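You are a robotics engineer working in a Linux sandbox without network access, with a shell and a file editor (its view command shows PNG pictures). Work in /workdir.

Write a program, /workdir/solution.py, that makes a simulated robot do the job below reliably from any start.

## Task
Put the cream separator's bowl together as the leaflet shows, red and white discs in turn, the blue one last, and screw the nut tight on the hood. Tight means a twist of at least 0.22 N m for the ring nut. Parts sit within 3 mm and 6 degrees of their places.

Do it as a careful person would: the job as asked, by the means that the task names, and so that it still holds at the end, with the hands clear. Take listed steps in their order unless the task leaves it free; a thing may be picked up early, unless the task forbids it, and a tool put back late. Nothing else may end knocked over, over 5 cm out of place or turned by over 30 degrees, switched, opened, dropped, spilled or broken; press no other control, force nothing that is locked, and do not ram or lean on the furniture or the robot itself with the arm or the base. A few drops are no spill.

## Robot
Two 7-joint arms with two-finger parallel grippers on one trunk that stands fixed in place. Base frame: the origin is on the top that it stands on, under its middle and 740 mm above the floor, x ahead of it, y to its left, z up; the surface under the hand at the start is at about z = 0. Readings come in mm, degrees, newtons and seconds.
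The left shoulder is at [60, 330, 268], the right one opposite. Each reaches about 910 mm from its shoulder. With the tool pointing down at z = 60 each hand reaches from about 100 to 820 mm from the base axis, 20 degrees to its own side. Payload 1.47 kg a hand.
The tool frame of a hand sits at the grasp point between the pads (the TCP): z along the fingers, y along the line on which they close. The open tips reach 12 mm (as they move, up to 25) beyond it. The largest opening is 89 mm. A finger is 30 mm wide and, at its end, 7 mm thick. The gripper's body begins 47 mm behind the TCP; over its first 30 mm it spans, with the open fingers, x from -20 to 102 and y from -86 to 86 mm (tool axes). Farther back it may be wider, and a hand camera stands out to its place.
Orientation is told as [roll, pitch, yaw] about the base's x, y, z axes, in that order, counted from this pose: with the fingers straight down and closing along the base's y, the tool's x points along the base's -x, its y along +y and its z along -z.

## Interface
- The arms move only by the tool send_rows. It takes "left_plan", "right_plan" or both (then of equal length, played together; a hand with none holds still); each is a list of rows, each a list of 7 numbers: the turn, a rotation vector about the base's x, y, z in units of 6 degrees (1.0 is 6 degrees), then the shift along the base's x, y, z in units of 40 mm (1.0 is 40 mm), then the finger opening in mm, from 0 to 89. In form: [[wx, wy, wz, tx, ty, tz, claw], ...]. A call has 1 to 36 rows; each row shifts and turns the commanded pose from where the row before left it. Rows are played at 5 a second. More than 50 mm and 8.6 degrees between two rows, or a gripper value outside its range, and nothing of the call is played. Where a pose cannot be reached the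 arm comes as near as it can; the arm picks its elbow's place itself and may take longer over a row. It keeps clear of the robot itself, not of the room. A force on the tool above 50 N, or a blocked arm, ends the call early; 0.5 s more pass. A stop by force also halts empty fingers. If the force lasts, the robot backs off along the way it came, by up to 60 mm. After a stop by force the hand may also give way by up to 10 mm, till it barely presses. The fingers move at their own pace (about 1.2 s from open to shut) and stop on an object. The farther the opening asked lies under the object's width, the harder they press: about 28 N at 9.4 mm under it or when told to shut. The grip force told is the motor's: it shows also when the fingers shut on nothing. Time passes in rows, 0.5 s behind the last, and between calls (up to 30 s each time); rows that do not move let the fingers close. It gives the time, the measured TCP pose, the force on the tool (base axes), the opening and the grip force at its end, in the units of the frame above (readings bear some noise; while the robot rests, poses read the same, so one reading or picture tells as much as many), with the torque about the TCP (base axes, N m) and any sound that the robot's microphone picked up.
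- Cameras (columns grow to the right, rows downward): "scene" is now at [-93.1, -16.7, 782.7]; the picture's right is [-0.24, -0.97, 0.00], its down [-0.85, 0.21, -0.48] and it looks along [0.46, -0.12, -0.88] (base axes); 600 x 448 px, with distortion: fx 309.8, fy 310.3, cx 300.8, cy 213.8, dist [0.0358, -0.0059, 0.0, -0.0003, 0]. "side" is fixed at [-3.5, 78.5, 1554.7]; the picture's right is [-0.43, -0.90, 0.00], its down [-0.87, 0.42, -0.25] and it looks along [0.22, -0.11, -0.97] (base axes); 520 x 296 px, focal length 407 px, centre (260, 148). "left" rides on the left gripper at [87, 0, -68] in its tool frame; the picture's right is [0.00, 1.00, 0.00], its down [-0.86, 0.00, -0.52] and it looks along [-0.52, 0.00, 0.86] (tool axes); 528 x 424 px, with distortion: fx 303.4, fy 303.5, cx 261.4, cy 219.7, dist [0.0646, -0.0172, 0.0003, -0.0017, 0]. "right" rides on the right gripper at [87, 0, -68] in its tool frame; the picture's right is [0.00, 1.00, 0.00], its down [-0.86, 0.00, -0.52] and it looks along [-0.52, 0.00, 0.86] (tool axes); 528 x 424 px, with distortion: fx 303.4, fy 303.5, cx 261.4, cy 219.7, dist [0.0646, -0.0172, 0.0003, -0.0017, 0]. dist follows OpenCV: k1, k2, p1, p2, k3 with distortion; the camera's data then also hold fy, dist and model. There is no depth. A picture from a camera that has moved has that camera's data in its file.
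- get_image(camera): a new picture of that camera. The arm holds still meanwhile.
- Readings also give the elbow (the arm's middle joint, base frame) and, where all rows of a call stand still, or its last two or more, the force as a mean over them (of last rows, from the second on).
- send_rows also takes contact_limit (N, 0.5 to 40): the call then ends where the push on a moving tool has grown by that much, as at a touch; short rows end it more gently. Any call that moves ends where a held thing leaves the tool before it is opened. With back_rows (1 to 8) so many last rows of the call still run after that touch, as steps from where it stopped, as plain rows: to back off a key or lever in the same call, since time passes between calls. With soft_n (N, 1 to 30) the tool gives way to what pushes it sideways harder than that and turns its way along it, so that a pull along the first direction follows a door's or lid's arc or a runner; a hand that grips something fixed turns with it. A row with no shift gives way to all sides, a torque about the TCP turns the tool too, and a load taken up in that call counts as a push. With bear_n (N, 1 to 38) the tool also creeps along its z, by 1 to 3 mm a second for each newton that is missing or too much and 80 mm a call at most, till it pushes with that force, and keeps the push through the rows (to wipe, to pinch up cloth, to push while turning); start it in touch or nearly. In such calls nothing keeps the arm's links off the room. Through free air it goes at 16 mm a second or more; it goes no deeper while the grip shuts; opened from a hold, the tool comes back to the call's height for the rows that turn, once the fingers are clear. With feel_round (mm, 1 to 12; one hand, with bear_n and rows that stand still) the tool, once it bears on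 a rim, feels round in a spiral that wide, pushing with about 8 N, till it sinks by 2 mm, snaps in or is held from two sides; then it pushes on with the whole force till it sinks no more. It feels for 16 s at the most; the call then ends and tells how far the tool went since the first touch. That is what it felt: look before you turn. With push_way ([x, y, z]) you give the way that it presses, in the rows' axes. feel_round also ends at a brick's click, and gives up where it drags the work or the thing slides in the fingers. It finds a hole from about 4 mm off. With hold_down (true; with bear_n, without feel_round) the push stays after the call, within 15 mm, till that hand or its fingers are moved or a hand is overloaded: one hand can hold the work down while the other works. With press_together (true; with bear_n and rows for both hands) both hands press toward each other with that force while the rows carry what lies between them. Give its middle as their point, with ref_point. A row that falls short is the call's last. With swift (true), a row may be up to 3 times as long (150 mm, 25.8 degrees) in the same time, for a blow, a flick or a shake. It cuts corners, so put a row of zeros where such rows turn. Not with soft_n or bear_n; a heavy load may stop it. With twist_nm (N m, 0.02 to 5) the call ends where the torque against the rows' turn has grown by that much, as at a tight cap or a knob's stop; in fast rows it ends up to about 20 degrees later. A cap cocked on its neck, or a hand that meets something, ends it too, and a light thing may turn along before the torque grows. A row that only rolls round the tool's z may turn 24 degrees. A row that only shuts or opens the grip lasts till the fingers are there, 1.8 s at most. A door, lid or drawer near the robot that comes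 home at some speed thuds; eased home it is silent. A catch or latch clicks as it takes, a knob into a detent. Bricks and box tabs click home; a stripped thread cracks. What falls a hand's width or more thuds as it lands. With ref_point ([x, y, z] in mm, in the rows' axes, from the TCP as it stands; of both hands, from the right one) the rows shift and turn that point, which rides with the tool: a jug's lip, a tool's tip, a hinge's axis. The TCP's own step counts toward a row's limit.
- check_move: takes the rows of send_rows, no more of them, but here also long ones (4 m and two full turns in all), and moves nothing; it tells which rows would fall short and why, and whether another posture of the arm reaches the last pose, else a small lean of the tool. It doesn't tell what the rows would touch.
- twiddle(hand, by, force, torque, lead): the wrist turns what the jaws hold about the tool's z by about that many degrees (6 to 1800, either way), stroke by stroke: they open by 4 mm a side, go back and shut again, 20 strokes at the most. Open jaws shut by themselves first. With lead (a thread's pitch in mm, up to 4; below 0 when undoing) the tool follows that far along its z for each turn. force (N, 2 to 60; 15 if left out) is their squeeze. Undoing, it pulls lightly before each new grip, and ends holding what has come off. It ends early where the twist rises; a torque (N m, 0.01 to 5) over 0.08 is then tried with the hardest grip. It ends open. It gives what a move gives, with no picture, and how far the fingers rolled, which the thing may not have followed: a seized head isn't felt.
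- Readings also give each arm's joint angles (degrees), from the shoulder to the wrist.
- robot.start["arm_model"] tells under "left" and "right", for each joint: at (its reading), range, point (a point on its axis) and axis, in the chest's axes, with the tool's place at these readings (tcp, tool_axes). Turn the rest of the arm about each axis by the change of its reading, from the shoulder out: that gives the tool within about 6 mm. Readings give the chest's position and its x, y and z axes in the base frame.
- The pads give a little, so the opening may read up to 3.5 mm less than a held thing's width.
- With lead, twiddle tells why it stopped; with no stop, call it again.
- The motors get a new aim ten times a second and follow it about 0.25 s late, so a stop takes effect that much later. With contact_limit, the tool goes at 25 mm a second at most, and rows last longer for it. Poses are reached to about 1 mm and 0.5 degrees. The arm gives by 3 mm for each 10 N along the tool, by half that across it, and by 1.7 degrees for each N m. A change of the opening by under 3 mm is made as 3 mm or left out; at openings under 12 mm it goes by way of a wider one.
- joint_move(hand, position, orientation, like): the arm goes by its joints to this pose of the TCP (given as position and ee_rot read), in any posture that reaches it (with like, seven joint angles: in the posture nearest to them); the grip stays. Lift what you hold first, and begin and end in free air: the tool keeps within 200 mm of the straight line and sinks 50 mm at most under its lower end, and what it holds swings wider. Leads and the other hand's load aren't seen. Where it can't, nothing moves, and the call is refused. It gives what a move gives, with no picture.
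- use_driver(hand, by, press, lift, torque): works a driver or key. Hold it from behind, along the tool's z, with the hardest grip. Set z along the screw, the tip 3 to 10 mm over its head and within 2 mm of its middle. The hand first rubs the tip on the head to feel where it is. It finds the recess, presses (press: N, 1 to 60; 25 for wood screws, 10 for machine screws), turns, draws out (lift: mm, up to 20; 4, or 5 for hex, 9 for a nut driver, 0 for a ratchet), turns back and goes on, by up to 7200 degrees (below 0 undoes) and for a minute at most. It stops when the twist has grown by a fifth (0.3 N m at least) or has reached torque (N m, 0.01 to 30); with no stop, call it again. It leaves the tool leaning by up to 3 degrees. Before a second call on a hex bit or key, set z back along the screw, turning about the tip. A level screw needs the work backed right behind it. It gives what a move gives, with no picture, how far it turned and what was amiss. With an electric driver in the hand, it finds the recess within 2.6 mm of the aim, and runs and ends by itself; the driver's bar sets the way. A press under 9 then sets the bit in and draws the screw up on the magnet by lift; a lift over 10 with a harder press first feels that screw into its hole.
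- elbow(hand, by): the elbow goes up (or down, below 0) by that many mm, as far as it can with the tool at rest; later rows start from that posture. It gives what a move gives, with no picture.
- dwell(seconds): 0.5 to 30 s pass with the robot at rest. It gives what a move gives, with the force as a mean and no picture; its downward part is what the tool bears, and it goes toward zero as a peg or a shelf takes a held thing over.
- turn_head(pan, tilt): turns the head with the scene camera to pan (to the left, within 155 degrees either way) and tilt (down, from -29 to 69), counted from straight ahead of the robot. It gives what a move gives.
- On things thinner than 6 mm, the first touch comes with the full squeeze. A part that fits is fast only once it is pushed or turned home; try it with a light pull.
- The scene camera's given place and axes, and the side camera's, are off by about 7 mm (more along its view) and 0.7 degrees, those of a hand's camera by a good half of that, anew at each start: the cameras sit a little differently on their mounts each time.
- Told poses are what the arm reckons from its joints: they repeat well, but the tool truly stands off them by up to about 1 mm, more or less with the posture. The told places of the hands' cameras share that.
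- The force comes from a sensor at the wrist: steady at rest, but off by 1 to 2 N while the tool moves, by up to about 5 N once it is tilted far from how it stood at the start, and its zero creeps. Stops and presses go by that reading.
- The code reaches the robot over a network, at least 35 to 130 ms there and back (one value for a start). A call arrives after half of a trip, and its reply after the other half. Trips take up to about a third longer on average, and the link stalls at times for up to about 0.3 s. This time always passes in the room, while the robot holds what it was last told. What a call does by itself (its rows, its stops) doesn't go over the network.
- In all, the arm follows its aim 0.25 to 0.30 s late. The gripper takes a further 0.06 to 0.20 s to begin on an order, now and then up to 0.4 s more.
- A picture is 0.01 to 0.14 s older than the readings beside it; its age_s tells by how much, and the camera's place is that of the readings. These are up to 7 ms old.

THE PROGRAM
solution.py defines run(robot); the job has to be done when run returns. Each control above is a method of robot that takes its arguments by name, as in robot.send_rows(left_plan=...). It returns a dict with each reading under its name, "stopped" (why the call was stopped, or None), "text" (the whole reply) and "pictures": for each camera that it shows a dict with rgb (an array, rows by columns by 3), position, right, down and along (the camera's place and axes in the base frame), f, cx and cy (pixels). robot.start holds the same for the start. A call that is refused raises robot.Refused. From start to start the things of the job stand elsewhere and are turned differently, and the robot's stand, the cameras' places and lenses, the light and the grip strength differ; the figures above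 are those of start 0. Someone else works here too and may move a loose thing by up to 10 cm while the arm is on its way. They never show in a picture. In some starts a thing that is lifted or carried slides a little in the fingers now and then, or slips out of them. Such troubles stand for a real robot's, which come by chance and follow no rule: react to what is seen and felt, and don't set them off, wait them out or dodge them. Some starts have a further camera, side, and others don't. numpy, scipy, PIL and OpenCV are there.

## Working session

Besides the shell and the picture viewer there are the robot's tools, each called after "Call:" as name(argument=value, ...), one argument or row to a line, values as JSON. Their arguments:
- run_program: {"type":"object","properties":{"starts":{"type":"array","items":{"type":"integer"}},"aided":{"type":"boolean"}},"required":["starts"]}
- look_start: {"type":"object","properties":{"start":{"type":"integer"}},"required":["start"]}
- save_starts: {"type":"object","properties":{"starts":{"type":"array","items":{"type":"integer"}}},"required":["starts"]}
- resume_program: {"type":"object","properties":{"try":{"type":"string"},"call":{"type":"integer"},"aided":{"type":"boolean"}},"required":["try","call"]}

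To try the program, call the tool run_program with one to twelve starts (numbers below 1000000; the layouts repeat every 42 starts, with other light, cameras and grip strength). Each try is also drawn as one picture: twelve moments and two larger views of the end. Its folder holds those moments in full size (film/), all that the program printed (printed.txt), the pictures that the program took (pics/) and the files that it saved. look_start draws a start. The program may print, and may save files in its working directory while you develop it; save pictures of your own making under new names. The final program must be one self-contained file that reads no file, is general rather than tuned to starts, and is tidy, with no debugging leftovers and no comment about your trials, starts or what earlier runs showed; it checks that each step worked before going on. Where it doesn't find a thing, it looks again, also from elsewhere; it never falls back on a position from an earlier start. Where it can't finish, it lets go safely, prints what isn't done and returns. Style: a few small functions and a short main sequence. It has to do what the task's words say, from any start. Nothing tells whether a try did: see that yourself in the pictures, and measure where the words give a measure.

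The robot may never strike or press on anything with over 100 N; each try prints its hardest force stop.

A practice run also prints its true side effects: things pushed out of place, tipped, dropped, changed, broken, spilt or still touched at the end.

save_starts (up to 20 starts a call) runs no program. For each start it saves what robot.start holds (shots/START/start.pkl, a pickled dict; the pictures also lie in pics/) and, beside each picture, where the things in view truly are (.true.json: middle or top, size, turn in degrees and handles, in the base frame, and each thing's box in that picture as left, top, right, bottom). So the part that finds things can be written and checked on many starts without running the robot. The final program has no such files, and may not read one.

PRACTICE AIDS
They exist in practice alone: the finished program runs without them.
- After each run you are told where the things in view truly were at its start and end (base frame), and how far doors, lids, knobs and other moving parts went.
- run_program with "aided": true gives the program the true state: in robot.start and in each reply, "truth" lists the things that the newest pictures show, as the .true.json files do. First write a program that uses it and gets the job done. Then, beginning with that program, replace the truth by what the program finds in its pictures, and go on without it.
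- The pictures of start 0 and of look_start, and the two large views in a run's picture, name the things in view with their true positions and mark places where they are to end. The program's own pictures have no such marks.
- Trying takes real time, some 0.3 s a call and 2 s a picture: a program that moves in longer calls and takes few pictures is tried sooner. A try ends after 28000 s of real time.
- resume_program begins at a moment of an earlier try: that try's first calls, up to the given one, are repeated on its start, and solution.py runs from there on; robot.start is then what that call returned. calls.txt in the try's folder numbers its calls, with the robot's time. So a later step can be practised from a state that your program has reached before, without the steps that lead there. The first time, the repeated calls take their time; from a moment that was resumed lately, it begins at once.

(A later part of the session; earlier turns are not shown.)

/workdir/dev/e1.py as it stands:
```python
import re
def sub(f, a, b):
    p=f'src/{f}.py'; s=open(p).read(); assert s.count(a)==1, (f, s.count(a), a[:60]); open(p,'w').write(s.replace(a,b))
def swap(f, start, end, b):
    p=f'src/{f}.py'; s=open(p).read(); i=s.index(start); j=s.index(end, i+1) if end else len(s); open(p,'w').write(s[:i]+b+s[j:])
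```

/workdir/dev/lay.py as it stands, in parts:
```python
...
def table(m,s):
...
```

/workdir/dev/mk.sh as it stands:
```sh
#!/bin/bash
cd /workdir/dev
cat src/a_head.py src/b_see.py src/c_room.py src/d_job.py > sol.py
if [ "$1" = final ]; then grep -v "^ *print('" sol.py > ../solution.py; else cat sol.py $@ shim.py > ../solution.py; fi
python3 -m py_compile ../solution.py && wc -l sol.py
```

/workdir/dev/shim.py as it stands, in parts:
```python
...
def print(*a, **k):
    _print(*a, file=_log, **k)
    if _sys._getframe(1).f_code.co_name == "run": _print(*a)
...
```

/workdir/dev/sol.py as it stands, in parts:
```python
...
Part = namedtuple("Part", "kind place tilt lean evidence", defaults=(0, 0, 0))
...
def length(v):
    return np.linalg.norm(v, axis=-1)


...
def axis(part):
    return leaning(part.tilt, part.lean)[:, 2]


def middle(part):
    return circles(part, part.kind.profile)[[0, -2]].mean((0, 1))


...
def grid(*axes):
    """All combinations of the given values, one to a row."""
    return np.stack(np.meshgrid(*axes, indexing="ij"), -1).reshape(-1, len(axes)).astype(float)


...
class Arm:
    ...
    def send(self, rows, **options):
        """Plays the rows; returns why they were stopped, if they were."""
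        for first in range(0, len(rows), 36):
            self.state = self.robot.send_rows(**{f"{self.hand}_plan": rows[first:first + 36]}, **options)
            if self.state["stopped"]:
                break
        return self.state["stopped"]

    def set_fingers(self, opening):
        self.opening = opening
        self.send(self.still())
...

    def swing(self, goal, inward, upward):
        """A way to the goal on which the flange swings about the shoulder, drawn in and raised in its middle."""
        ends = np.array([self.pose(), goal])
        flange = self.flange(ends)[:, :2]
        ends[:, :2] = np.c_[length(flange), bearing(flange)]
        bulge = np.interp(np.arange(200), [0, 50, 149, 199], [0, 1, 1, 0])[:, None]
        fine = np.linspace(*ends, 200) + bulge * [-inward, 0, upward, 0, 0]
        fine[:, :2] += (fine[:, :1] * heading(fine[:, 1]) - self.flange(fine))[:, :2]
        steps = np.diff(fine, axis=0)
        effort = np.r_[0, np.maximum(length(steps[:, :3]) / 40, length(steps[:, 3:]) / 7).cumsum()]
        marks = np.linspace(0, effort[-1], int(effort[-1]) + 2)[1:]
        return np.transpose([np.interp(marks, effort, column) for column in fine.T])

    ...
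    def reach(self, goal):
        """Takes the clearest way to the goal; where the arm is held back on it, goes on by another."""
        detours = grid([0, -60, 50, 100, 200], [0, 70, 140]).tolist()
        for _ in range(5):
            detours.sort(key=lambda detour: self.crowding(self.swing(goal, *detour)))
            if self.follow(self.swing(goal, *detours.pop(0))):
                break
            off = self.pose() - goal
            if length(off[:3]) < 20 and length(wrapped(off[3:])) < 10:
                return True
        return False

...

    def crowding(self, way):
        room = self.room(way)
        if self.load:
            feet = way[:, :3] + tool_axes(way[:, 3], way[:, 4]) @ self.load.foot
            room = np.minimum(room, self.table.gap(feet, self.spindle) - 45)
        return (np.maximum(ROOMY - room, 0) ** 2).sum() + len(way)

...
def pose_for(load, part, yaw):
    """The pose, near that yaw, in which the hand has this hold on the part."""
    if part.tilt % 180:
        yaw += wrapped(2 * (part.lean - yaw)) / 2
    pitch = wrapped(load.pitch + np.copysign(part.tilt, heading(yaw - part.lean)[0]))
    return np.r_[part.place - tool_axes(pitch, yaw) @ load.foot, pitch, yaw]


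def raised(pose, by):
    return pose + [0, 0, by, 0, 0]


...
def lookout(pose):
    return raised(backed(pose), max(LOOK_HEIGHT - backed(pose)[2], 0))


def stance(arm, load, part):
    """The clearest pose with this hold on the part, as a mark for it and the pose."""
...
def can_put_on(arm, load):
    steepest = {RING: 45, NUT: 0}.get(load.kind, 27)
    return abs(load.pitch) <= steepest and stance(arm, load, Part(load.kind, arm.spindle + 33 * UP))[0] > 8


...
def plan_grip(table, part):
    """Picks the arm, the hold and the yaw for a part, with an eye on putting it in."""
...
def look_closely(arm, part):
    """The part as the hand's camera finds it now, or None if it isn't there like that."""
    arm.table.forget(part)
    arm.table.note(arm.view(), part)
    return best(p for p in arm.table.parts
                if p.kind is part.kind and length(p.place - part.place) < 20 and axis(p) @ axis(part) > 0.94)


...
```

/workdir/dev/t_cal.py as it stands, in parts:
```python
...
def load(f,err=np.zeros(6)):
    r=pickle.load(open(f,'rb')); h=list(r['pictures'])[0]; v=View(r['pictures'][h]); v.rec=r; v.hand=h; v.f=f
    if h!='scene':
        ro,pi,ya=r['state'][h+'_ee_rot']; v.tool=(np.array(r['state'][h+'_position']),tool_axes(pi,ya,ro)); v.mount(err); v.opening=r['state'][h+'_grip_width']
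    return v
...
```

```bash
cd /workdir/dev && cp -r src src_bak_042 && cp sol.py sol_old.py && cat > e9.py <<'E'
from e1 import *
sub('c_room','''    def swing(self, goal, inward, upward):
        """A way to the goal on which the flange swings about the shoulder, drawn in and raised in its middle."""
''','''    def swing(self, goal, inward, upward, early):
        """A way to the goal on which the flange swings about the shoulder.

        In its middle it is drawn in and raised, and the hand is ahead with its turn by that share.
        """
''')
sub('c_room','bulge * [-inward, 0, upward, 0, 0]','bulge * [-inward, 0, upward, *early * (goal - ends[0])[3:]]')
sub('c_room','grid([0, -60, 50, 100, 200], [0, 70, 140]).tolist()','grid([0, -60, 50, 100, 200], [0, 70, 140], [0, -0.25, 0.25]).tolist()')
sub('c_room','''    def crowding(self, way):
        room = self.room(way)
''','''    def crowding(self, way):
        """What speaks against a way: its length, tight places, and fingers close to the arm's own shoulder."""
        room = np.minimum(self.room(way), np.maximum(length(way[:, :3] - self.shoulder) - 190, 5))
''')
sub('d_job','axis(p) @ axis(part) > 0.94','axis(p) @ axis(part) > 0.97')
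E
python3 e9.py && ./mk.sh && cat > t_ways.py <<'E'
import sol, sol_old, lay, numpy as np, sys, time
from multiprocessing import Pool
def way(m,a,p,g):
    a.pose=lambda:p
    D=m.grid([0,-60,50,100,200],[0,70,140],*([[0,-.25,.25]] if m is sol else []))
    d=min(D.tolist(),key=lambda d:a.crowding(a.swing(g,*d))); return a.swing(g,*d),d
def one(s):
    out=[]; T2=lay.table(sol,s)
    for m in (sol_old,sol):
        T=lay.table(m,s); r=[]
        for p in T.parts:
            a,l,y=m.plan_grip(T,p)
            if not a: r.append(None); continue
            a2=T2.arms[T.arms.index(a)]
            g=m.pose_for(l,p,y); t=time.process_time(); w1,d1=way(m,a,a.berth,m.lookout(g)); t=time.process_time()-t; a.load=l
            goal=m.raised(m.stance(a,l,m.Part(p.kind,a.spindle+33*m.UP))[1],132)
            w2,d2=way(m,a,m.raised(g,165),goal); a.load=None; ok=bool(m.can_put_on(a,l))
            f=lambda w:round(m.length(w[:,:3]-a.shoulder).min())
            r.append((round(m.stance(a,l,p)[0]),round(a2.room(w1).min()),round(a2.room(w2).min()) if ok else 99, f(w1),f(w2),len(w1),len(w2),round(t,2),d1,d2))
        out.append(r)
    return '\n'.join(f'{s} {p.kind.name} {p.place[:2]} {a[:7]} -> {b}'.replace(".0,",',') for p,a,b in zip(T.parts,*out) if a and b and (min(a[1:3]+b[1:3])<10 or min(a[3:5]+b[3:5])<195)), [sum(x[5]+x[6] for x in r if x) for r in out], [x[8][2]!=0 for x in out[1] if x]+[x[9][2]!=0 for x in out[1] if x]
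with Pool(4) as P: R=P.map(one,[s for s in range(42) if s!=23])
print('\n'.join(x[0] for x in R if x[0])); print(np.sum([x[1] for x in R],0), np.mean(sum((x[2] for x in R),[])))
E
python3 t_ways.py
```

```text
1105 sol.py
0 white disc [ 135. -455.] (31, 64, 41, 183, 168, 9, 13) -> (31, 83, 41, 183, 185, 9, 13, 0.22, [-60, 0, 0.0], [-60, 0, 0.0])
0 red disc [278. 112.] (31, 57, 42, 185, 350, 13, 8) -> (31, 66, 42, 234, 350, 14, 8, 0.23, [50, 0, 0.0], [0, 0, 0.0])
1 white disc [ 286. -259.] (32, 43, 41, 179, 514, 24, 5) -> (32, 49, 41, 265, 514, 25, 5, 0.28, [100, 0, 0.0], [0, 0, 0.0])
1 ring nut [  99. -178.] (31, 49, 99, 160, 175, 13, 7) -> (31, 49, 99, 193, 208, 20, 8, 0.25, [-60, 0, -0.25], [-60, 0, 0.0])
2 red disc [255. 147.] (31, 51, 42, 169, 309, 12, 5) -> (31, 67, 42, 223, 309, 13, 5, 0.23, [50, 70, 0.0], [0, 0, 0.0])
2 red disc [136. 174.] (31, 68, 45, 174, 219, 13, 7) -> (31, 75, 45, 209, 219, 18, 7, 0.25, [-60, 0, 0.0], [0, 0, 0.0])
2 white disc [  44. -167.] (25, 30, 43, 135, 183, 13, 7) -> (25, 30, 22, 190, 201, 20, 7, 0.27, [-60, 0, -0.25], [0, 0, 0.0])
3 white disc [ 270. -229.] (31, 51, 42, 169, 357, 23, 8) -> (31, 51, 42, 256, 357, 24, 8, 0.26, [100, 0, 0.0], [0, 0, 0.0])
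3 ring nut [ 158. -217.] (30, 53, 99, 148, 203, 11, 8) -> (30, 77, 99, 186, 203, 16, 8, 0.25, [-60, 0, -0.25], [0, 0, -0.25])
4 sealing ring [ 140. -230.] (7, 3, 17, 177, 196, 15, 16) -> (7, 4, 17, 177, 202, 16, 18, 0.29, [100, 0, 0.25], [50, 140, 0.25])
4 white disc [102. -76.] (28, 44, 43, 183, 271, 15, 8) -> (28, 44, 43, 232, 271, 16, 8, 0.27, [0, 0, 0.0], [0, 0, 0.0])
4 red disc [ 56. 106.] (17, 39, 18, 185, 169, 11, 22) -> (17, 39, 17, 229, 216, 12, 23, 0.23, [-60, 0, 0.0], [0, 0, 0.25])
5 sealing ring [233.  78.] (18, 42, 2, 289, 360, 20, 30) -> (18, 42, 16, 289, 360, 20, 38, 0.3, [0, 0, 0.0], [200, 140, 0.25])
5 red disc [196. -48.] (31, 60, 99, 187, 355, 15, 26) -> (31, 68, 99, 235, 355, 16, 26, 0.27, [50, 0, 0.0], [50, 0, 0.0])
5 red disc [ 281. -287.] (31, 45, 99, 184, 504, 25, 32) -> (31, 45, 99, 271, 504, 26, 32, 0.29, [100, 0, 0.0], [200, 0, 0.25])
7 disc carrier [ 210. -182.] (31, 65, 85, 189, 226, 12, 4) -> (31, 62, 85, 229, 226, 13, 4, 0.29, [0, 0, 0.0], [0, 0, 0.0])
7 red disc [140. -28.] (27, 28, 38, 186, 293, 16, 7) -> (27, 28, 38, 236, 293, 17, 7, 0.28, [50, 0, 0.0], [0, 0, 0.0])
7 white disc [ 218. -315.] (31, 60, 44, 165, 200, 8, 4) -> (31, 87, 41, 195, 201, 12, 6, 0.26, [-60, 0, -0.25], [-60, 0, -0.25])
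8 white disc [ 219. -286.] (30, 79, 45, 200, 189, 9, 8) -> (30, 83, 41, 200, 211, 13, 8, 0.26, [-60, 0, -0.25], [-60, 0, 0.0])
9 ring nut [ 227. -253.] (31, 65, 99, 180, 203, 10, 36) -> (31, 80, 99, 219, 201, 11, 41, 0.26, [0, 0, 0.0], [200, 0, 0.25])
10 hood [ 257. -242.] (31, 59, 99, 184, 240, 10, 9) -> (31, 66, 99, 226, 240, 11, 9, 0.26, [0, 0, 0.0], [0, 70, 0.0])
11 red disc [108. 145.] (31, 32, 41, 173, 197, 14, 25) -> (31, 32, 40, 210, 216, 19, 32, 0.26, [-60, 0, 0.0], [-60, 0, -0.25])
11 white disc [ 233. -289.] (19, 41, 42, 173, 284, 25, 31) -> (19, 41, 42, 254, 284, 25, 31, 0.29, [100, 0, 0.25], [200, 0, 0.0])
11 hood [ 405. -223.] (32, 49, 62, 178, 422, 23, 33) -> (32, 67, 62, 264, 327, 24, 32, 0.26, [100, 0, 0.0], [200, 140, -0.25])
11 ring nut [ 185. -433.] (31, 70, 99, 198, 177, 7, 35) -> (31, 89, 99, 198, 176, 8, 34, 0.25, [-60, 0, 0.0], [200, 0, -0.25])
12 red disc [128. -62.] (26, 27, 38, 173, 290, 15, 8) -> (26, 27, 38, 223, 290, 16, 8, 0.26, [50, 0, 0.0], [0, 0, 0.0])
12 white disc [124. 187.] (31, 68, 43, 193, 202, 7, 12) -> (31, 47, 41, 193, 205, 11, 14, 0.24, [-60, 0, -0.25], [-60, 0, -0.25])
13 white disc [ 154. -232.] (31, 44, 45, 146, 184, 11, 10) -> (31, 73, 45, 174, 184, 16, 10, 0.23, [-60, 0, -0.25], [0, 0, 0.0])
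14 red disc [  7. 157.] (14, 11, -2, 147, 113, 17, 22) -> (14, 1, -15, 180, 131, 18, 22, 0.2, [50, 140, 0.25], [200, 140, -0.25])
14 blue disc [106. -92.] (29, 48, 43, 179, 252, 14, 9) -> (29, 48, 43, 228, 252, 16, 9, 0.23, [0, 0, 0.0], [0, 0, 0.0])
15 sealing ring [ 175. -277.] (7, 24, 99, 176, 208, 16, 32) -> (7, 24, 99, 176, 213, 16, 31, 0.29, [-60, 0, 0.0], [200, 0, -0.25])
15 disc carrier [ 438. -210.] (31, 48, 27, 192, 492, 23, 26) -> (31, 71, 27, 255, 475, 23, 26, 0.29, [100, 0, -0.25], [200, 0, 0.25])
16 red disc [117. 150.] (30, 46, 43, 173, 227, 13, 9) -> (30, 46, 43, 208, 227, 18, 9, 0.23, [-60, 0, 0.0], [0, 0, 0.0])
17 white disc [ 186. -395.] (31, 69, 42, 179, 156, 7, 9) -> (31, 74, 42, 179, 186, 9, 12, 0.23, [-60, 0, -0.25], [-60, 0, 0.0])
17 hood [ 184. -273.] (29, 46, 70, 159, 161, 10, 8) -> (29, 46, 85, 159, 172, 13, 7, 0.24, [-60, 0, -0.25], [-60, 0, -0.25])
18 white disc [ 194. -278.] (31, 54, 42, 155, 188, 9, 11) -> (31, 81, 42, 181, 188, 14, 11, 0.24, [-60, 0, -0.25], [0, 0, 0.0])
19 white disc [ 209. -299.] (30, 67, 99, 185, 161, 10, 33) -> (30, 67, 99, 185, 157, 12, 37, 0.23, [-60, 0, 0.0], [200, 0, 0.25])
20 red disc [219. 101.] (31, 57, 38, 175, 270, 13, 21) -> (31, 65, 38, 224, 270, 14, 21, 0.26, [50, 0, 0.0], [50, 0, 0.0])
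20 white disc [ 452. -240.] (32, 56, 44, 185, 399, 24, 33) -> (32, 72, 44, 265, 399, 24, 33, 0.27, [100, 0, -0.25], [100, 70, 0.0])
20 red disc [ 210. -386.] (32, 76, 99, 197, 167, 7, 31) -> (32, 88, 99, 197, 169, 10, 31, 0.19, [-60, 0, -0.25], [200, 0, 0.25])
20 white disc [ 337. -321.] (32, 57, 44, 190, 405, 25, 36) -> (32, 65, 44, 277, 405, 27, 36, 0.26, [100, 0, 0.0], [100, 0, 0.0])
21 red disc [189. -79.] (31, 58, 42, 176, 322, 14, 6) -> (31, 66, 42, 226, 322, 15, 6, 0.27, [50, 0, 0.0], [0, 0, 0.0])
24 disc carrier [144. 181.] (31, 52, 81, 157, 204, 12, 7) -> (31, 73, 81, 191, 204, 17, 7, 0.24, [-60, 0, 0.0], [-60, 0, 0.25])
24 white disc [ 177. -279.] (28, 40, 45, 142, 173, 9, 7) -> (28, 65, 41, 166, 176, 14, 8, 0.22, [-60, 0, -0.25], [-60, 0, 0.0])
24 white disc [259. 103.] (31, 57, 42, 183, 340, 13, 4) -> (31, 66, 42, 232, 340, 14, 4, 0.25, [50, 0, 0.0], [0, 0, 0.0])
24 ring nut [ 263. -252.] (29, 46, 26, 173, 438, 24, 9) -> (29, 46, 26, 281, 438, 25, 9, 0.3, [100, 70, 0.0], [0, 70, 0.0])
26 blue disc [244. 146.] (31, 46, 44, 164, 304, 12, 9) -> (31, 73, 44, 264, 304, 14, 9, 0.22, [0, 0, 0.0], [0, 0, 0.0])
27 disc carrier [ 458. -171.] (31, 53, 83, 169, 306, 22, 24) -> (31, 73, 83, 269, 306, 23, 24, 0.23, [100, 0, 0.0], [200, 0, 0.0])
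27 red disc [289. 115.] (31, 57, 38, 187, 307, 13, 17) -> (31, 66, 38, 236, 307, 14, 17, 0.22, [50, 0, 0.0], [50, 0, 0.0])
27 red disc [ 111. -186.] (31, 52, 99, 160, 152, 13, 29) -> (31, 52, 99, 190, 163, 18, 32, 0.22, [-60, 0, 0.0], [200, 0, 0.25])
28 white disc [ 166. -399.] (27, 64, 42, 165, 158, 6, 12) -> (27, 64, 41, 165, 171, 9, 13, 0.24, [-60, 0, -0.25], [-60, 0, 0.0])
28 red disc [ 238. -234.] (31, 63, 44, 181, 237, 10, 5) -> (31, 75, 44, 221, 237, 11, 5, 0.21, [0, 0, 0.0], [0, 0, 0.0])
28 red disc [175. 153.] (31, 36, 44, 139, 249, 12, 8) -> (31, 76, 44, 229, 249, 14, 8, 0.23, [0, 0, 0.0], [0, 0, 0.0])
29 ring nut [ 342. -275.] (29, 48, 26, 184, 409, 25, 8) -> (29, 48, 26, 274, 409, 26, 8, 0.25, [100, 0, 0.0], [0, 0, 0.0])
30 red disc [147.  -1.] (30, 32, 38, 194, 346, 17, 8) -> (30, 32, 38, 244, 346, 18, 8, 0.23, [50, 0, 0.0], [0, 0, 0.0])
30 red disc [164. 213.] (31, 75, 44, 192, 195, 7, 12) -> (31, 51, 42, 192, 205, 10, 14, 0.21, [-60, 0, -0.25], [0, 0, -0.25])
31 white disc [287. 110.] (31, 57, 42, 187, 356, 13, 7) -> (31, 66, 42, 237, 356, 14, 7, 0.26, [50, 0, 0.0], [0, 0, 0.0])
32 white disc [ 160. -153.] (31, 64, 40, 183, 211, 13, 6) -> (31, 59, 43, 222, 236, 14, 7, 0.22, [0, 0, 0.0], [-60, 0, 0.0])
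32 red disc [172. 129.] (32, 47, 44, 153, 270, 13, 10) -> (32, 77, 44, 247, 270, 15, 10, 0.22, [0, 0, 0.0], [0, 0, 0.0])
32 blue disc [564. 112.] (31, -3, 21, 251, 168, 24, 19) -> (31, -2, 20, 251, 237, 24, 16, 0.24, [200, 140, -0.25], [100, 140, 0.25])
33 disc carrier [ 463. -133.] (32, 47, 61, 163, 313, 21, 28) -> (32, 71, 61, 263, 313, 22, 28, 0.24, [100, 0, 0.0], [200, 0, 0.0])
33 red disc [ 452. -274.] (32, 57, 44, 190, 352, 25, 35) -> (32, 59, 44, 221, 352, 25, 35, 0.24, [200, 70, 0.25], [200, 0, 0.0])
33 hood [ 204. -342.] (31, 54, 99, 167, 151, 8, 32) -> (31, 54, 99, 167, 148, 10, 33, 0.23, [-60, 0, -0.25], [200, 0, 0.25])
33 ring nut [ 165. -460.] (31, 66, 99, 203, 185, 9, 38) -> (31, 86, 99, 203, 185, 10, 38, 0.21, [-60, 0, 0.0], [200, 0, -0.25])
34 red disc [109.   6.] (29, 54, 41, 181, 313, 17, 7) -> (29, 54, 41, 254, 313, 18, 7, 0.24, [0, 0, 0.25], [0, 0, 0.0])
35 hood [186.  21.] (32, 57, 74, 193, 349, 16, 6) -> (32, 57, 74, 241, 349, 17, 6, 0.23, [50, 0, 0.0], [0, 70, 0.0])
36 white disc [112. -49.] (28, 31, 36, 149, 313, 15, 16) -> (28, 42, 41, 249, 309, 17, 16, 0.21, [0, 0, 0.0], [50, 0, -0.25])
37 sealing ring [179. 261.] (7, 25, 23, 193, 210, 18, 10) -> (7, 25, 23, 193, 229, 18, 9, 0.21, [-60, 0, 0.0], [0, 0, 0.0])
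37 white disc [ 277. -256.] (31, 48, 42, 177, 427, 24, 7) -> (31, 48, 42, 263, 427, 25, 7, 0.22, [100, 0, 0.0], [0, 0, 0.0])
38 disc carrier [ 120. -121.] (31, 34, 61, 191, 216, 14, 8) -> (31, 34, 50, 235, 230, 16, 9, 0.21, [0, 0, 0.0], [-60, 0, 0.0])
38 red disc [173. 172.] (31, 65, 42, 175, 235, 12, 11) -> (31, 86, 42, 213, 235, 16, 11, 0.2, [-60, 0, 0.0], [0, 0, 0.0])
38 ring nut [ 178. -314.] (11, 52, 99, 158, 166, 8, 4) -> (11, 52, 99, 158, 175, 12, 5, 0.2, [-60, 0, -0.25], [-60, 0, 0.25])
39 disc carrier [ 201. -190.] (31, 65, 86, 177, 220, 11, 4) -> (31, 71, 86, 217, 222, 14, 4, 0.2, [0, 0, -0.25], [0, 0, -0.25])
39 white disc [ 192. -381.] (31, 73, 43, 179, 173, 7, 7) -> (31, 79, 41, 179, 188, 9, 8, 0.21, [-60, 0, -0.25], [-60, 0, 0.0])
40 hood [ 187. -330.] (31, 65, 66, 166, 158, 8, 9) -> (31, 65, 79, 166, 167, 11, 9, 0.22, [-60, 0, -0.25], [-60, 0, 0.0])
41 red disc [293. 114.] (31, 57, 39, 188, 347, 13, 5) -> (31, 66, 39, 237, 347, 14, 5, 0.27, [50, 0, 0.0], [0, 0, 0.0])
41 white disc [ 187. -155.] (29, 63, 44, 171, 233, 12, 9) -> (29, 75, 44, 219, 233, 13, 9, 0.21, [0, 0, 0.0], [0, 0, 0.0])
41 white disc [155. 140.] (31, 67, 44, 187, 251, 13, 6) -> (31, 75, 44, 230, 251, 15, 6, 0.21, [0, 0, 0.0], [0, 0, 0.0])
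[11844 12127] 0.10222222222222223
```

```bash
cd /workdir/dev && awk '/^plan hood/{f=1} f' ../runs/042_start1265/log.txt | sed -E 's/ J \[[^]]*\] E \[[^]]*\]//; s/stopped in row . \(right hand\)://' | cut -c1-150 | head -78
```

```text
plan hood [ 544.8 -354.2    0. ] ev 4.4 [(26, 'right', 0, 177), (22, 'right', -15, 177), (21, 'right', 15, 167)]
[333] park>reach>follow t614 l [307.3 172.  246.4] [ -0.2   0.3 134.6] F [ 0.1 -0.7  0.1] w 88.8 
[334] park>reach>follow t617 l [215.4 376.4 299.2] [  0.4   0.  160.7] F [ 0.4 -0.6  0.2] w 88.8 
[335] park>reach>follow t619 l [174.8 575.1 350.9] [  -0.3    0.1 -175.2] F [ 0.1 -0.8  0. ] w 88.8 
[336] park>reach>follow t620 l [175.3 574.7 350.6] [  -0.3    0.1 -175.3] F [ 0.2 -0.8  0.3] w 88.8 
[337] travel>reach>follow t622 r [ 369.6 -492.4  259.7] [ -0.1   0.  176.4] F [-0.1 -0.1 -0.2] w 88.8 
[338] travel>reach>follow t625 r [ 545.  -354.3  199.6] [  0.   -0.1 176.9] F [-0.2 -0.2  0. ] w 88.8 
[339] pick>look_closely>view p077 []
seen hood [ 548. -353.    0.] ev 3.7
[340] pick>grip>slide t629 r [ 548.  -352.6  159.8] [  0.1   0.2 177.4] F [-0.2 -0.2  0.1] w 60.7 
[341] pick>grip>view p078 []
last look hood [ 547.9 -353.     0. ] ev 3.4
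[342] pick>grip>slide t632 r [ 547.5 -353.4  114.1] [  0.1   0.1 176.9] F [-0.1 -0.3  0. ] w 60.7 
[343] pick>grip>set_fingers t633 r [ 547.5 -353.3  114.2] [  0.   -0.1 176.9] F [0.3 0.4 0.2] w 43.6 
[344] pick>lift>slide t634 r [ 547.6 -353.5  123.2] [  0.   -0.1 176.9] F [0.  0.2 0.2] w 43.6 
[345] pick>lift>slide t637 r [ 548.1 -354.   278.2] [  0.1  -0.1 176.9] F [ 0.  -0.1 -1.9] w 43.6 
[346] travel>reach>follow t639 r [ 453.1 -187.9  279.1] [  -0.3   -0.2 -160.3] F [ 0.4 -0.2 -1.6] w 43.6 
[347] travel>reach>follow t640 r [ 329.7 -101.1  279.2] [   0.3    0.1 -139.7] F [ 0.2 -0.2 -1.7] w 43.6 
[348] put_on>centre>view p079 []
in hand [-0.4 -0.3  0. ]
[349] put_on>lower>slide t642 r [ 330.1 -100.3  280.3] [   0.    -0.2 -139.7] F [-0.1  0.  -1.4] w 43.6 
[350] put_on>lower>slide t648 r [ 330.3 -101.   151.7] [  -0.1    0.3 -139.8] F [ 0.2 -0.2 -1.8] w 43.6  CONTACT
[351] put_on>lower>slide t649 r [ 330.  -100.9  152.4] [   0.1    0.  -139.3] F [ 0.1  0.6 -2.1] w 43.6 
[352] put_on>lower>slide t650 r [ 330.2 -100.8  151.6] [   0.1    0.  -139.3] F [ 0.1  0.  -1.7] w 43.6  CONTACT
[353] put_on>lower>slide t651 r [ 329.2 -100.9  152.3] [   0.1    0.  -139.8] F [ 0.9  0.1 -1.9] w 43.6 
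[354] put_on>lower>slide t652 r [ 329.6 -100.8  151.6] [   0.2    0.1 -139.8] F [ 0.4 -0.1 -1. ] w 43.6  CONTACT
[355] put_on>lower>slide t653 r [ 329.7 -101.   152.4] [  -0.3   -0.1 -139.8] F [ 0.6  2.7 -2.4] w 43.6 
[356] put_on>lower>slide t654 r [ 329.8 -100.9  151.6] [  -0.2   -0.2 -139.8] F [ 0.2  0.8 -1.4] w 43.6  CONTACT
[357] put_on>lower>slide t655 r [ 330.5 -100.2  152.4] [  -0.2   -0.2 -139.8] F [ 0.1  0.  -1.6] w 43.6 
[358] put_on>lower>slide t656 r [ 330.9 -100.1  151.2] [  -0.1   -0.1 -139.6] F [ 0.1  0.2 -1.5] w 43.6  CONTACT
[359] put_on>lower>slide t658 r [ 329.4 -100.5  152.6] [  -0.1    0.3 -139.6] F [ 2.5  1.8 -1.1] w 43.6 
[360] put_on>lower>slide t659 r [ 329.1 -100.6  151.3] [  -0.1    0.6 -139.7] F [ 3.4  1.6 -2.2] w 43.6  CONTACT
[361] put_on>lower>slide t660 r [ 330.1 -101.   152.5] [   0.    -0.2 -139.4] F [ 1.6  5.1 -2.6] w 43.2 
[362] put_on>lower>slide t661 r [ 330.1 -100.9  152.6] [   0.1   -0.3 -139.4] F [ 0.4  3.  -1.8] w 43.2  CONTACT
[363] put_on>lower>slide t662 r [ 330.  -100.8  152.9] [   0.1   -0.3 -139.9] F [ 0.2  0.8 -2.1] w 43.2 
[364] put_on>lower>slide t663 r [329.5 -99.9 150.4] [   0.2   -0.3 -139.9] F [-0.3 -0.4  0. ] w 43.2  CONTACT
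[365] put_on>lower>slide t664 r [329.5 -99.8 150.7] [  -0.1    0.1 -139.6] F [ 2.9 -2.2 -1.8] w 43.2 
[366] put_on>lower>slide t665 r [329.6 -99.8 150.3] [  -0.2    0.1 -139.5] F [ 0.7 -0.3 -1.7] w 43.2  CONTACT
[367] put_on>lower>slide t666 r [329.6 -99.7 150.6] [   0.     0.1 -139.6] F [ 0.5 -0.5 -1.7] w 43.2  CONTACT
[368] put_on>lower>slide t667 r [329.7 -99.6 149.9] [   0.     0.1 -139.5] F [-0.3 -0.2 -0.1] w 43.2  CONTACT
[369] put_on>lower>slide t668 r [329.6 -99.8 150.9] [   0.     0.1 -139.5] F [ 0.  -0.1 -1.5] w 43.2 
[370] put_on>lower>slide t670 r [330.3 -99.5 149.9] [   0.     0.1 -139.5] F [ 0.5 -0.1 -0.7] w 43.2  CONTACT
[371] put_on>lower>slide t671 r [329.9 -99.4 150.2] [   0.1    0.1 -140.1] F [ 2.9 -2.  -2.9] w 43.2 
[372] put_on>lower>slide t672 r [329.9 -99.3 150.4] [   0.2   -0.1 -140.1] F [ 1.8 -3.2 -1. ] w 43.2  CONTACT
[373] put_on>lower>slide t673 r [329.1 -99.9 150.7] [  -0.2    0.  -139.8] F [ 5.6 -5.5 -2.4] w 42.9 
[374] put_on>lower>slide t674 r [329.1 -99.9 150.6] [  -0.1    0.1 -139.7] F [ 0.8 -0.5 -1.6] w 42.2  CONTACT
[375] put_on>lower>slide t675 r [ 330.4 -100.4  151. ] [  -0.1   -0.1 -139.7] F [-2.  -0.6 -2.2] w 42.2 
[376] put_on>lower>slide t676 r [ 330.4 -100.1  150.8] [  -0.1    0.1 -139.7] F [-0.3 -0.3 -1.5] w 42.2  CONTACT
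[377] put_on>lower>slide t677 r [330.  -99.7 151.3] [   0.1   -0.2 -139.9] F [-0.2 -1.  -1.4] w 42.2  CONTACT
[378] put_on>lower>slide t678 r [329.9 -99.5 149.8] [   0.1   -0.2 -139.9] F [ 0.2 -0.1 -1.8] w 42.2  CONTACT
[379] put_on>lower>slide t679 r [ 328.9 -100.2  151.1] [   0.     0.3 -139.7] F [ 3.2 -0.1 -1.8] w 42.2 
[380] put_on>lower>slide t680 r [ 328.8 -100.5  149.8] [  -0.1    0.1 -139.6] F [ 0.6 -0.3 -1. ] w 42.2  CONTACT
[381] put_on>lower>slide t682 r [329.7 -99.6 149.8] [   0.    -0.1 -139.7] F [ 0.3 -0.2 -1.9] w 42.2  CONTACT
[382] put_on>lower>slide t683 r [329.7 -99.6 149.7] [   0.    -0.1 -139.7] F [ 0.2 -0.3 -1.3] w 42.2  CONTACT
[383] put_on>lower>slide t684 r [329.3 -99.8 150.3] [   0.2    0.  -139.9] F [-0.1  0.1 -1.4] w 42.2  CONTACT
[384] put_on>lower>slide t685 r [329.3 -99.6 149.5] [   0.2   -0.1 -139.9] F [-0.3 -0.9  0.2] w 42.2  CONTACT
[385] put_on>lower>slide t686 r [ 330.1 -101.1  151.1] [   0.2    0.  -139.9] F [ 0.2  0.  -1.7] w 42.2 
[386] put_on>lower>slide t687 r [ 330.3 -101.   149.4] [   0.2    0.  -139.7] F [ 0.3  0.  -1.5] w 42.2  CONTACT
[387] put_on>lower>slide t688 r [329.8 -99.4 149.5] [   0.    -0.3 -139.8] F [ 0.  -0.3 -1.8] w 42.2  CONTACT
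[388] put_on>lower>slide t689 r [329.7 -99.4 149.6] [   0.    -0.3 -139.8] F [-0.1 -0.2 -1.7] w 42.2  CONTACT
[389] put_on>lower>slide t690 r [ 329.2 -100.3  150.7] [   0.2    0.2 -139.9] F [ 4.9 -0.8 -2.3] w 42.2 
[390] put_on>lower>slide t691 r [ 329.  -100.4  150.8] [   0.2    0.5 -139.7] F [ 3.5 -1.  -1.9] w 42.2  CONTACT
[391] put_on>lower>slide t692 r [330.  -99.3 151.2] [   0.    -0.3 -139.7] F [-0.3 -0.5 -1.7] w 42.2 
[392] put_on>lower>slide t694 r [330.7 -99.6 149.2] [   0.    -0.3 -139.7] F [ 0.2  0.  -1.8] w 42.2  CONTACT
[393] put_on>lower>slide t695 r [329.6 -99.4 149.2] [   0.2   -0.4 -140.1] F [ 0.2 -0.4 -0.9] w 42.2  CONTACT
[394] put_on>lower>slide t696 r [329.5 -99.4 149.5] [   0.2   -0.4 -140.1] F [ 0.5 -0.6 -2. ] w 42.2  CONTACT
[395] put_on>lower>slide t697 r [ 329.8 -101.1  150.3] [  -0.1    0.1 -139.5] F [ 1.5  2.6 -2.8] w 42.2 
[396] put_on>lower>slide t698 r [ 329.9 -101.   149.3] [  -0.2    0.1 -139.5] F [ 0.5  2.9 -1.4] w 42.2  CONTACT
[397] put_on>lower>slide t699 r [330.3 -99.5 148.9] [  -0.1   -0.3 -139.6] F [-1.7 -2.6 -1. ] w 42.2 
[398] put_on>lower>slide t700 r [330.6 -99.  149.3] [   0.    -0.4 -139.7] F [ 1.1 -1.9 -1.4] w 42.2  CONTACT
[399] put_on>lower>slide t701 r [329.7 -99.4 149.5] [   0.3    0.3 -139.8] F [ 1.  -0.4 -1.9] w 42.2  CONTACT
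[400] put_on>lower>slide t702 r [329.9 -99.2 148.5] [   0.3    0.3 -139.8] F [ 0.  -0.6 -1.5] w 42.2  CONTACT
[401] let_go>release>set_fingers t704 r [329.9 -99.2 148.5] [   0.3    0.3 -139.8] F [-0.1 -0.3  0.2] w 59.1 
[402] inspect>let_go>slide t705 r [329.1 -99.4 219.8] [   0.     0.3 -139.8] F [ 0.1  0.  -0.2] w 59.1 
[403] inspect>let_go>set_fingers t706 r [329.1 -99.5 219.9] [   0.     0.2 -139.8] F [ 0.1  0.1 -0.2] w 88.8 
[404] inspect>let_go>view p080 []
rests False hood [ 330.8 -100.4   26.9] ev 3.0
[405] travel>reach>follow t711 r [329.9 -99.6 213.3] [  -0.1    0.2 -179.6] F [ 0.  -0.1  0.2] w 88.8 
```

```bash
cd /workdir/dev && cat > e10.py <<'E'
from e1 import *
sub('c_room','''            if self.state["stopped"]:
                break
        return self.state["stopped"]
''','''            if self.state["stopped"]:
                break
        if self.load and "left the tool" in (self.state["stopped"] or ""):
            print(f"The {self.load.kind.name} slipped out of the {self.hand} hand.")
        return self.state["stopped"]
''')
E
python3 e10.py && ./mk.sh && cat shim.py
```

```text
1107 sol.py


# ================================================================ development shim
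import pickle as _pk, sys as _sys, traceback as _tb
np.set_printoptions(precision=1, suppress=True, linewidth=220)
_log = open("log.txt", "w", buffering=1); _print = print
def print(*a, **k):
    _print(*a, file=_log, **k)
    if _sys._getframe(1).f_code.co_name == "run": _print(*a)
class _Spy:
    def __init__(s, robot):
        s._r = robot; s.start = robot.start; s.Refused = robot.Refused; s.last = robot.start; s.n = 0; s.calls = 0; s.truth = robot.start.get('truth', [])
    def __getattr__(s, name):
        f = getattr(s._r, name)
        def call(**k):
            r = f(**k); s.calls += 1
            who = [fr.name for fr in _tb.extract_stack()[-6:-1] if fr.name not in ('send', 'run', '<module>', '<listcomp>', '<genexpr>', '_run')][-3:]
            tag = f"[{s.calls}] {'>'.join(who)}"
            if name == 'get_image':
                s.n += 1; s.truth = r.get('truth', [])
                _pk.dump(dict(pictures=r['pictures'], truth=s.truth, who=who, state={a: b for a, b in s.last.items() if a not in ('truth', 'pictures')}), open(f'p{s.n:03d}_{k["camera"]}.pkl', 'wb'))
                near = ''
                if k['camera'] in ('left', 'right'):
                    p = np.array(s.last[k['camera'] + '_position'])
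                    near = [(t['name'], t['centre'], t['tilt'], t['foot_top_z'][0]) for t in s.truth if np.hypot(*(p[:2] - t['centre'][:2])) < 60][-2:]
                print(tag, f'p{s.n:03d}', near)
            elif name == 'check_move':
                if 'every row is in reach' not in r['text']: print(tag, 'CHECK', r['text'][:300].replace('\n', ' | '))
            else:
                s.last = r
                h = k.get('hand') or ('left' if 'left_plan' in k else 'right')
                extra = [l for l in r['text'].split('\n') if not l.startswith(('left_', 'right_', 'time_s', 'chest', 'head pan')) and 'joints allow' not in l and l.strip()]
                print(tag, f"t{r['time_s']:.0f}", h[0], np.array(r[h + '_position']), np.array(r[h + '_ee_rot']), 'F', np.array(r[h + '_ft_force']), 'w', r[h + '_grip_width'], 'J', np.array(r[h + '_joint angles']).round().astype(int), 'E', np.array(r[h + '_elbow']).round().astype(int), ' | '.join(extra).replace('the force on the tool changed by as much as was asked', 'CONTACT').split('; the commanded pose')[0][:400])
            return r
        return call
def dump(table):
    print('wall', table.wall, 'leaflet', table.leaflet)
    for p in table.parts: print('  ', show(p))
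def show(p):
    return p and f'{p.kind.name} {p.place}' + (f' tilt {p.tilt:.0f} lean {p.lean:.0f}' if p.tilt else '') + f' ev {p.evidence:.1f}'
_run = run
def run(robot):
    _run(_Spy(robot))
```

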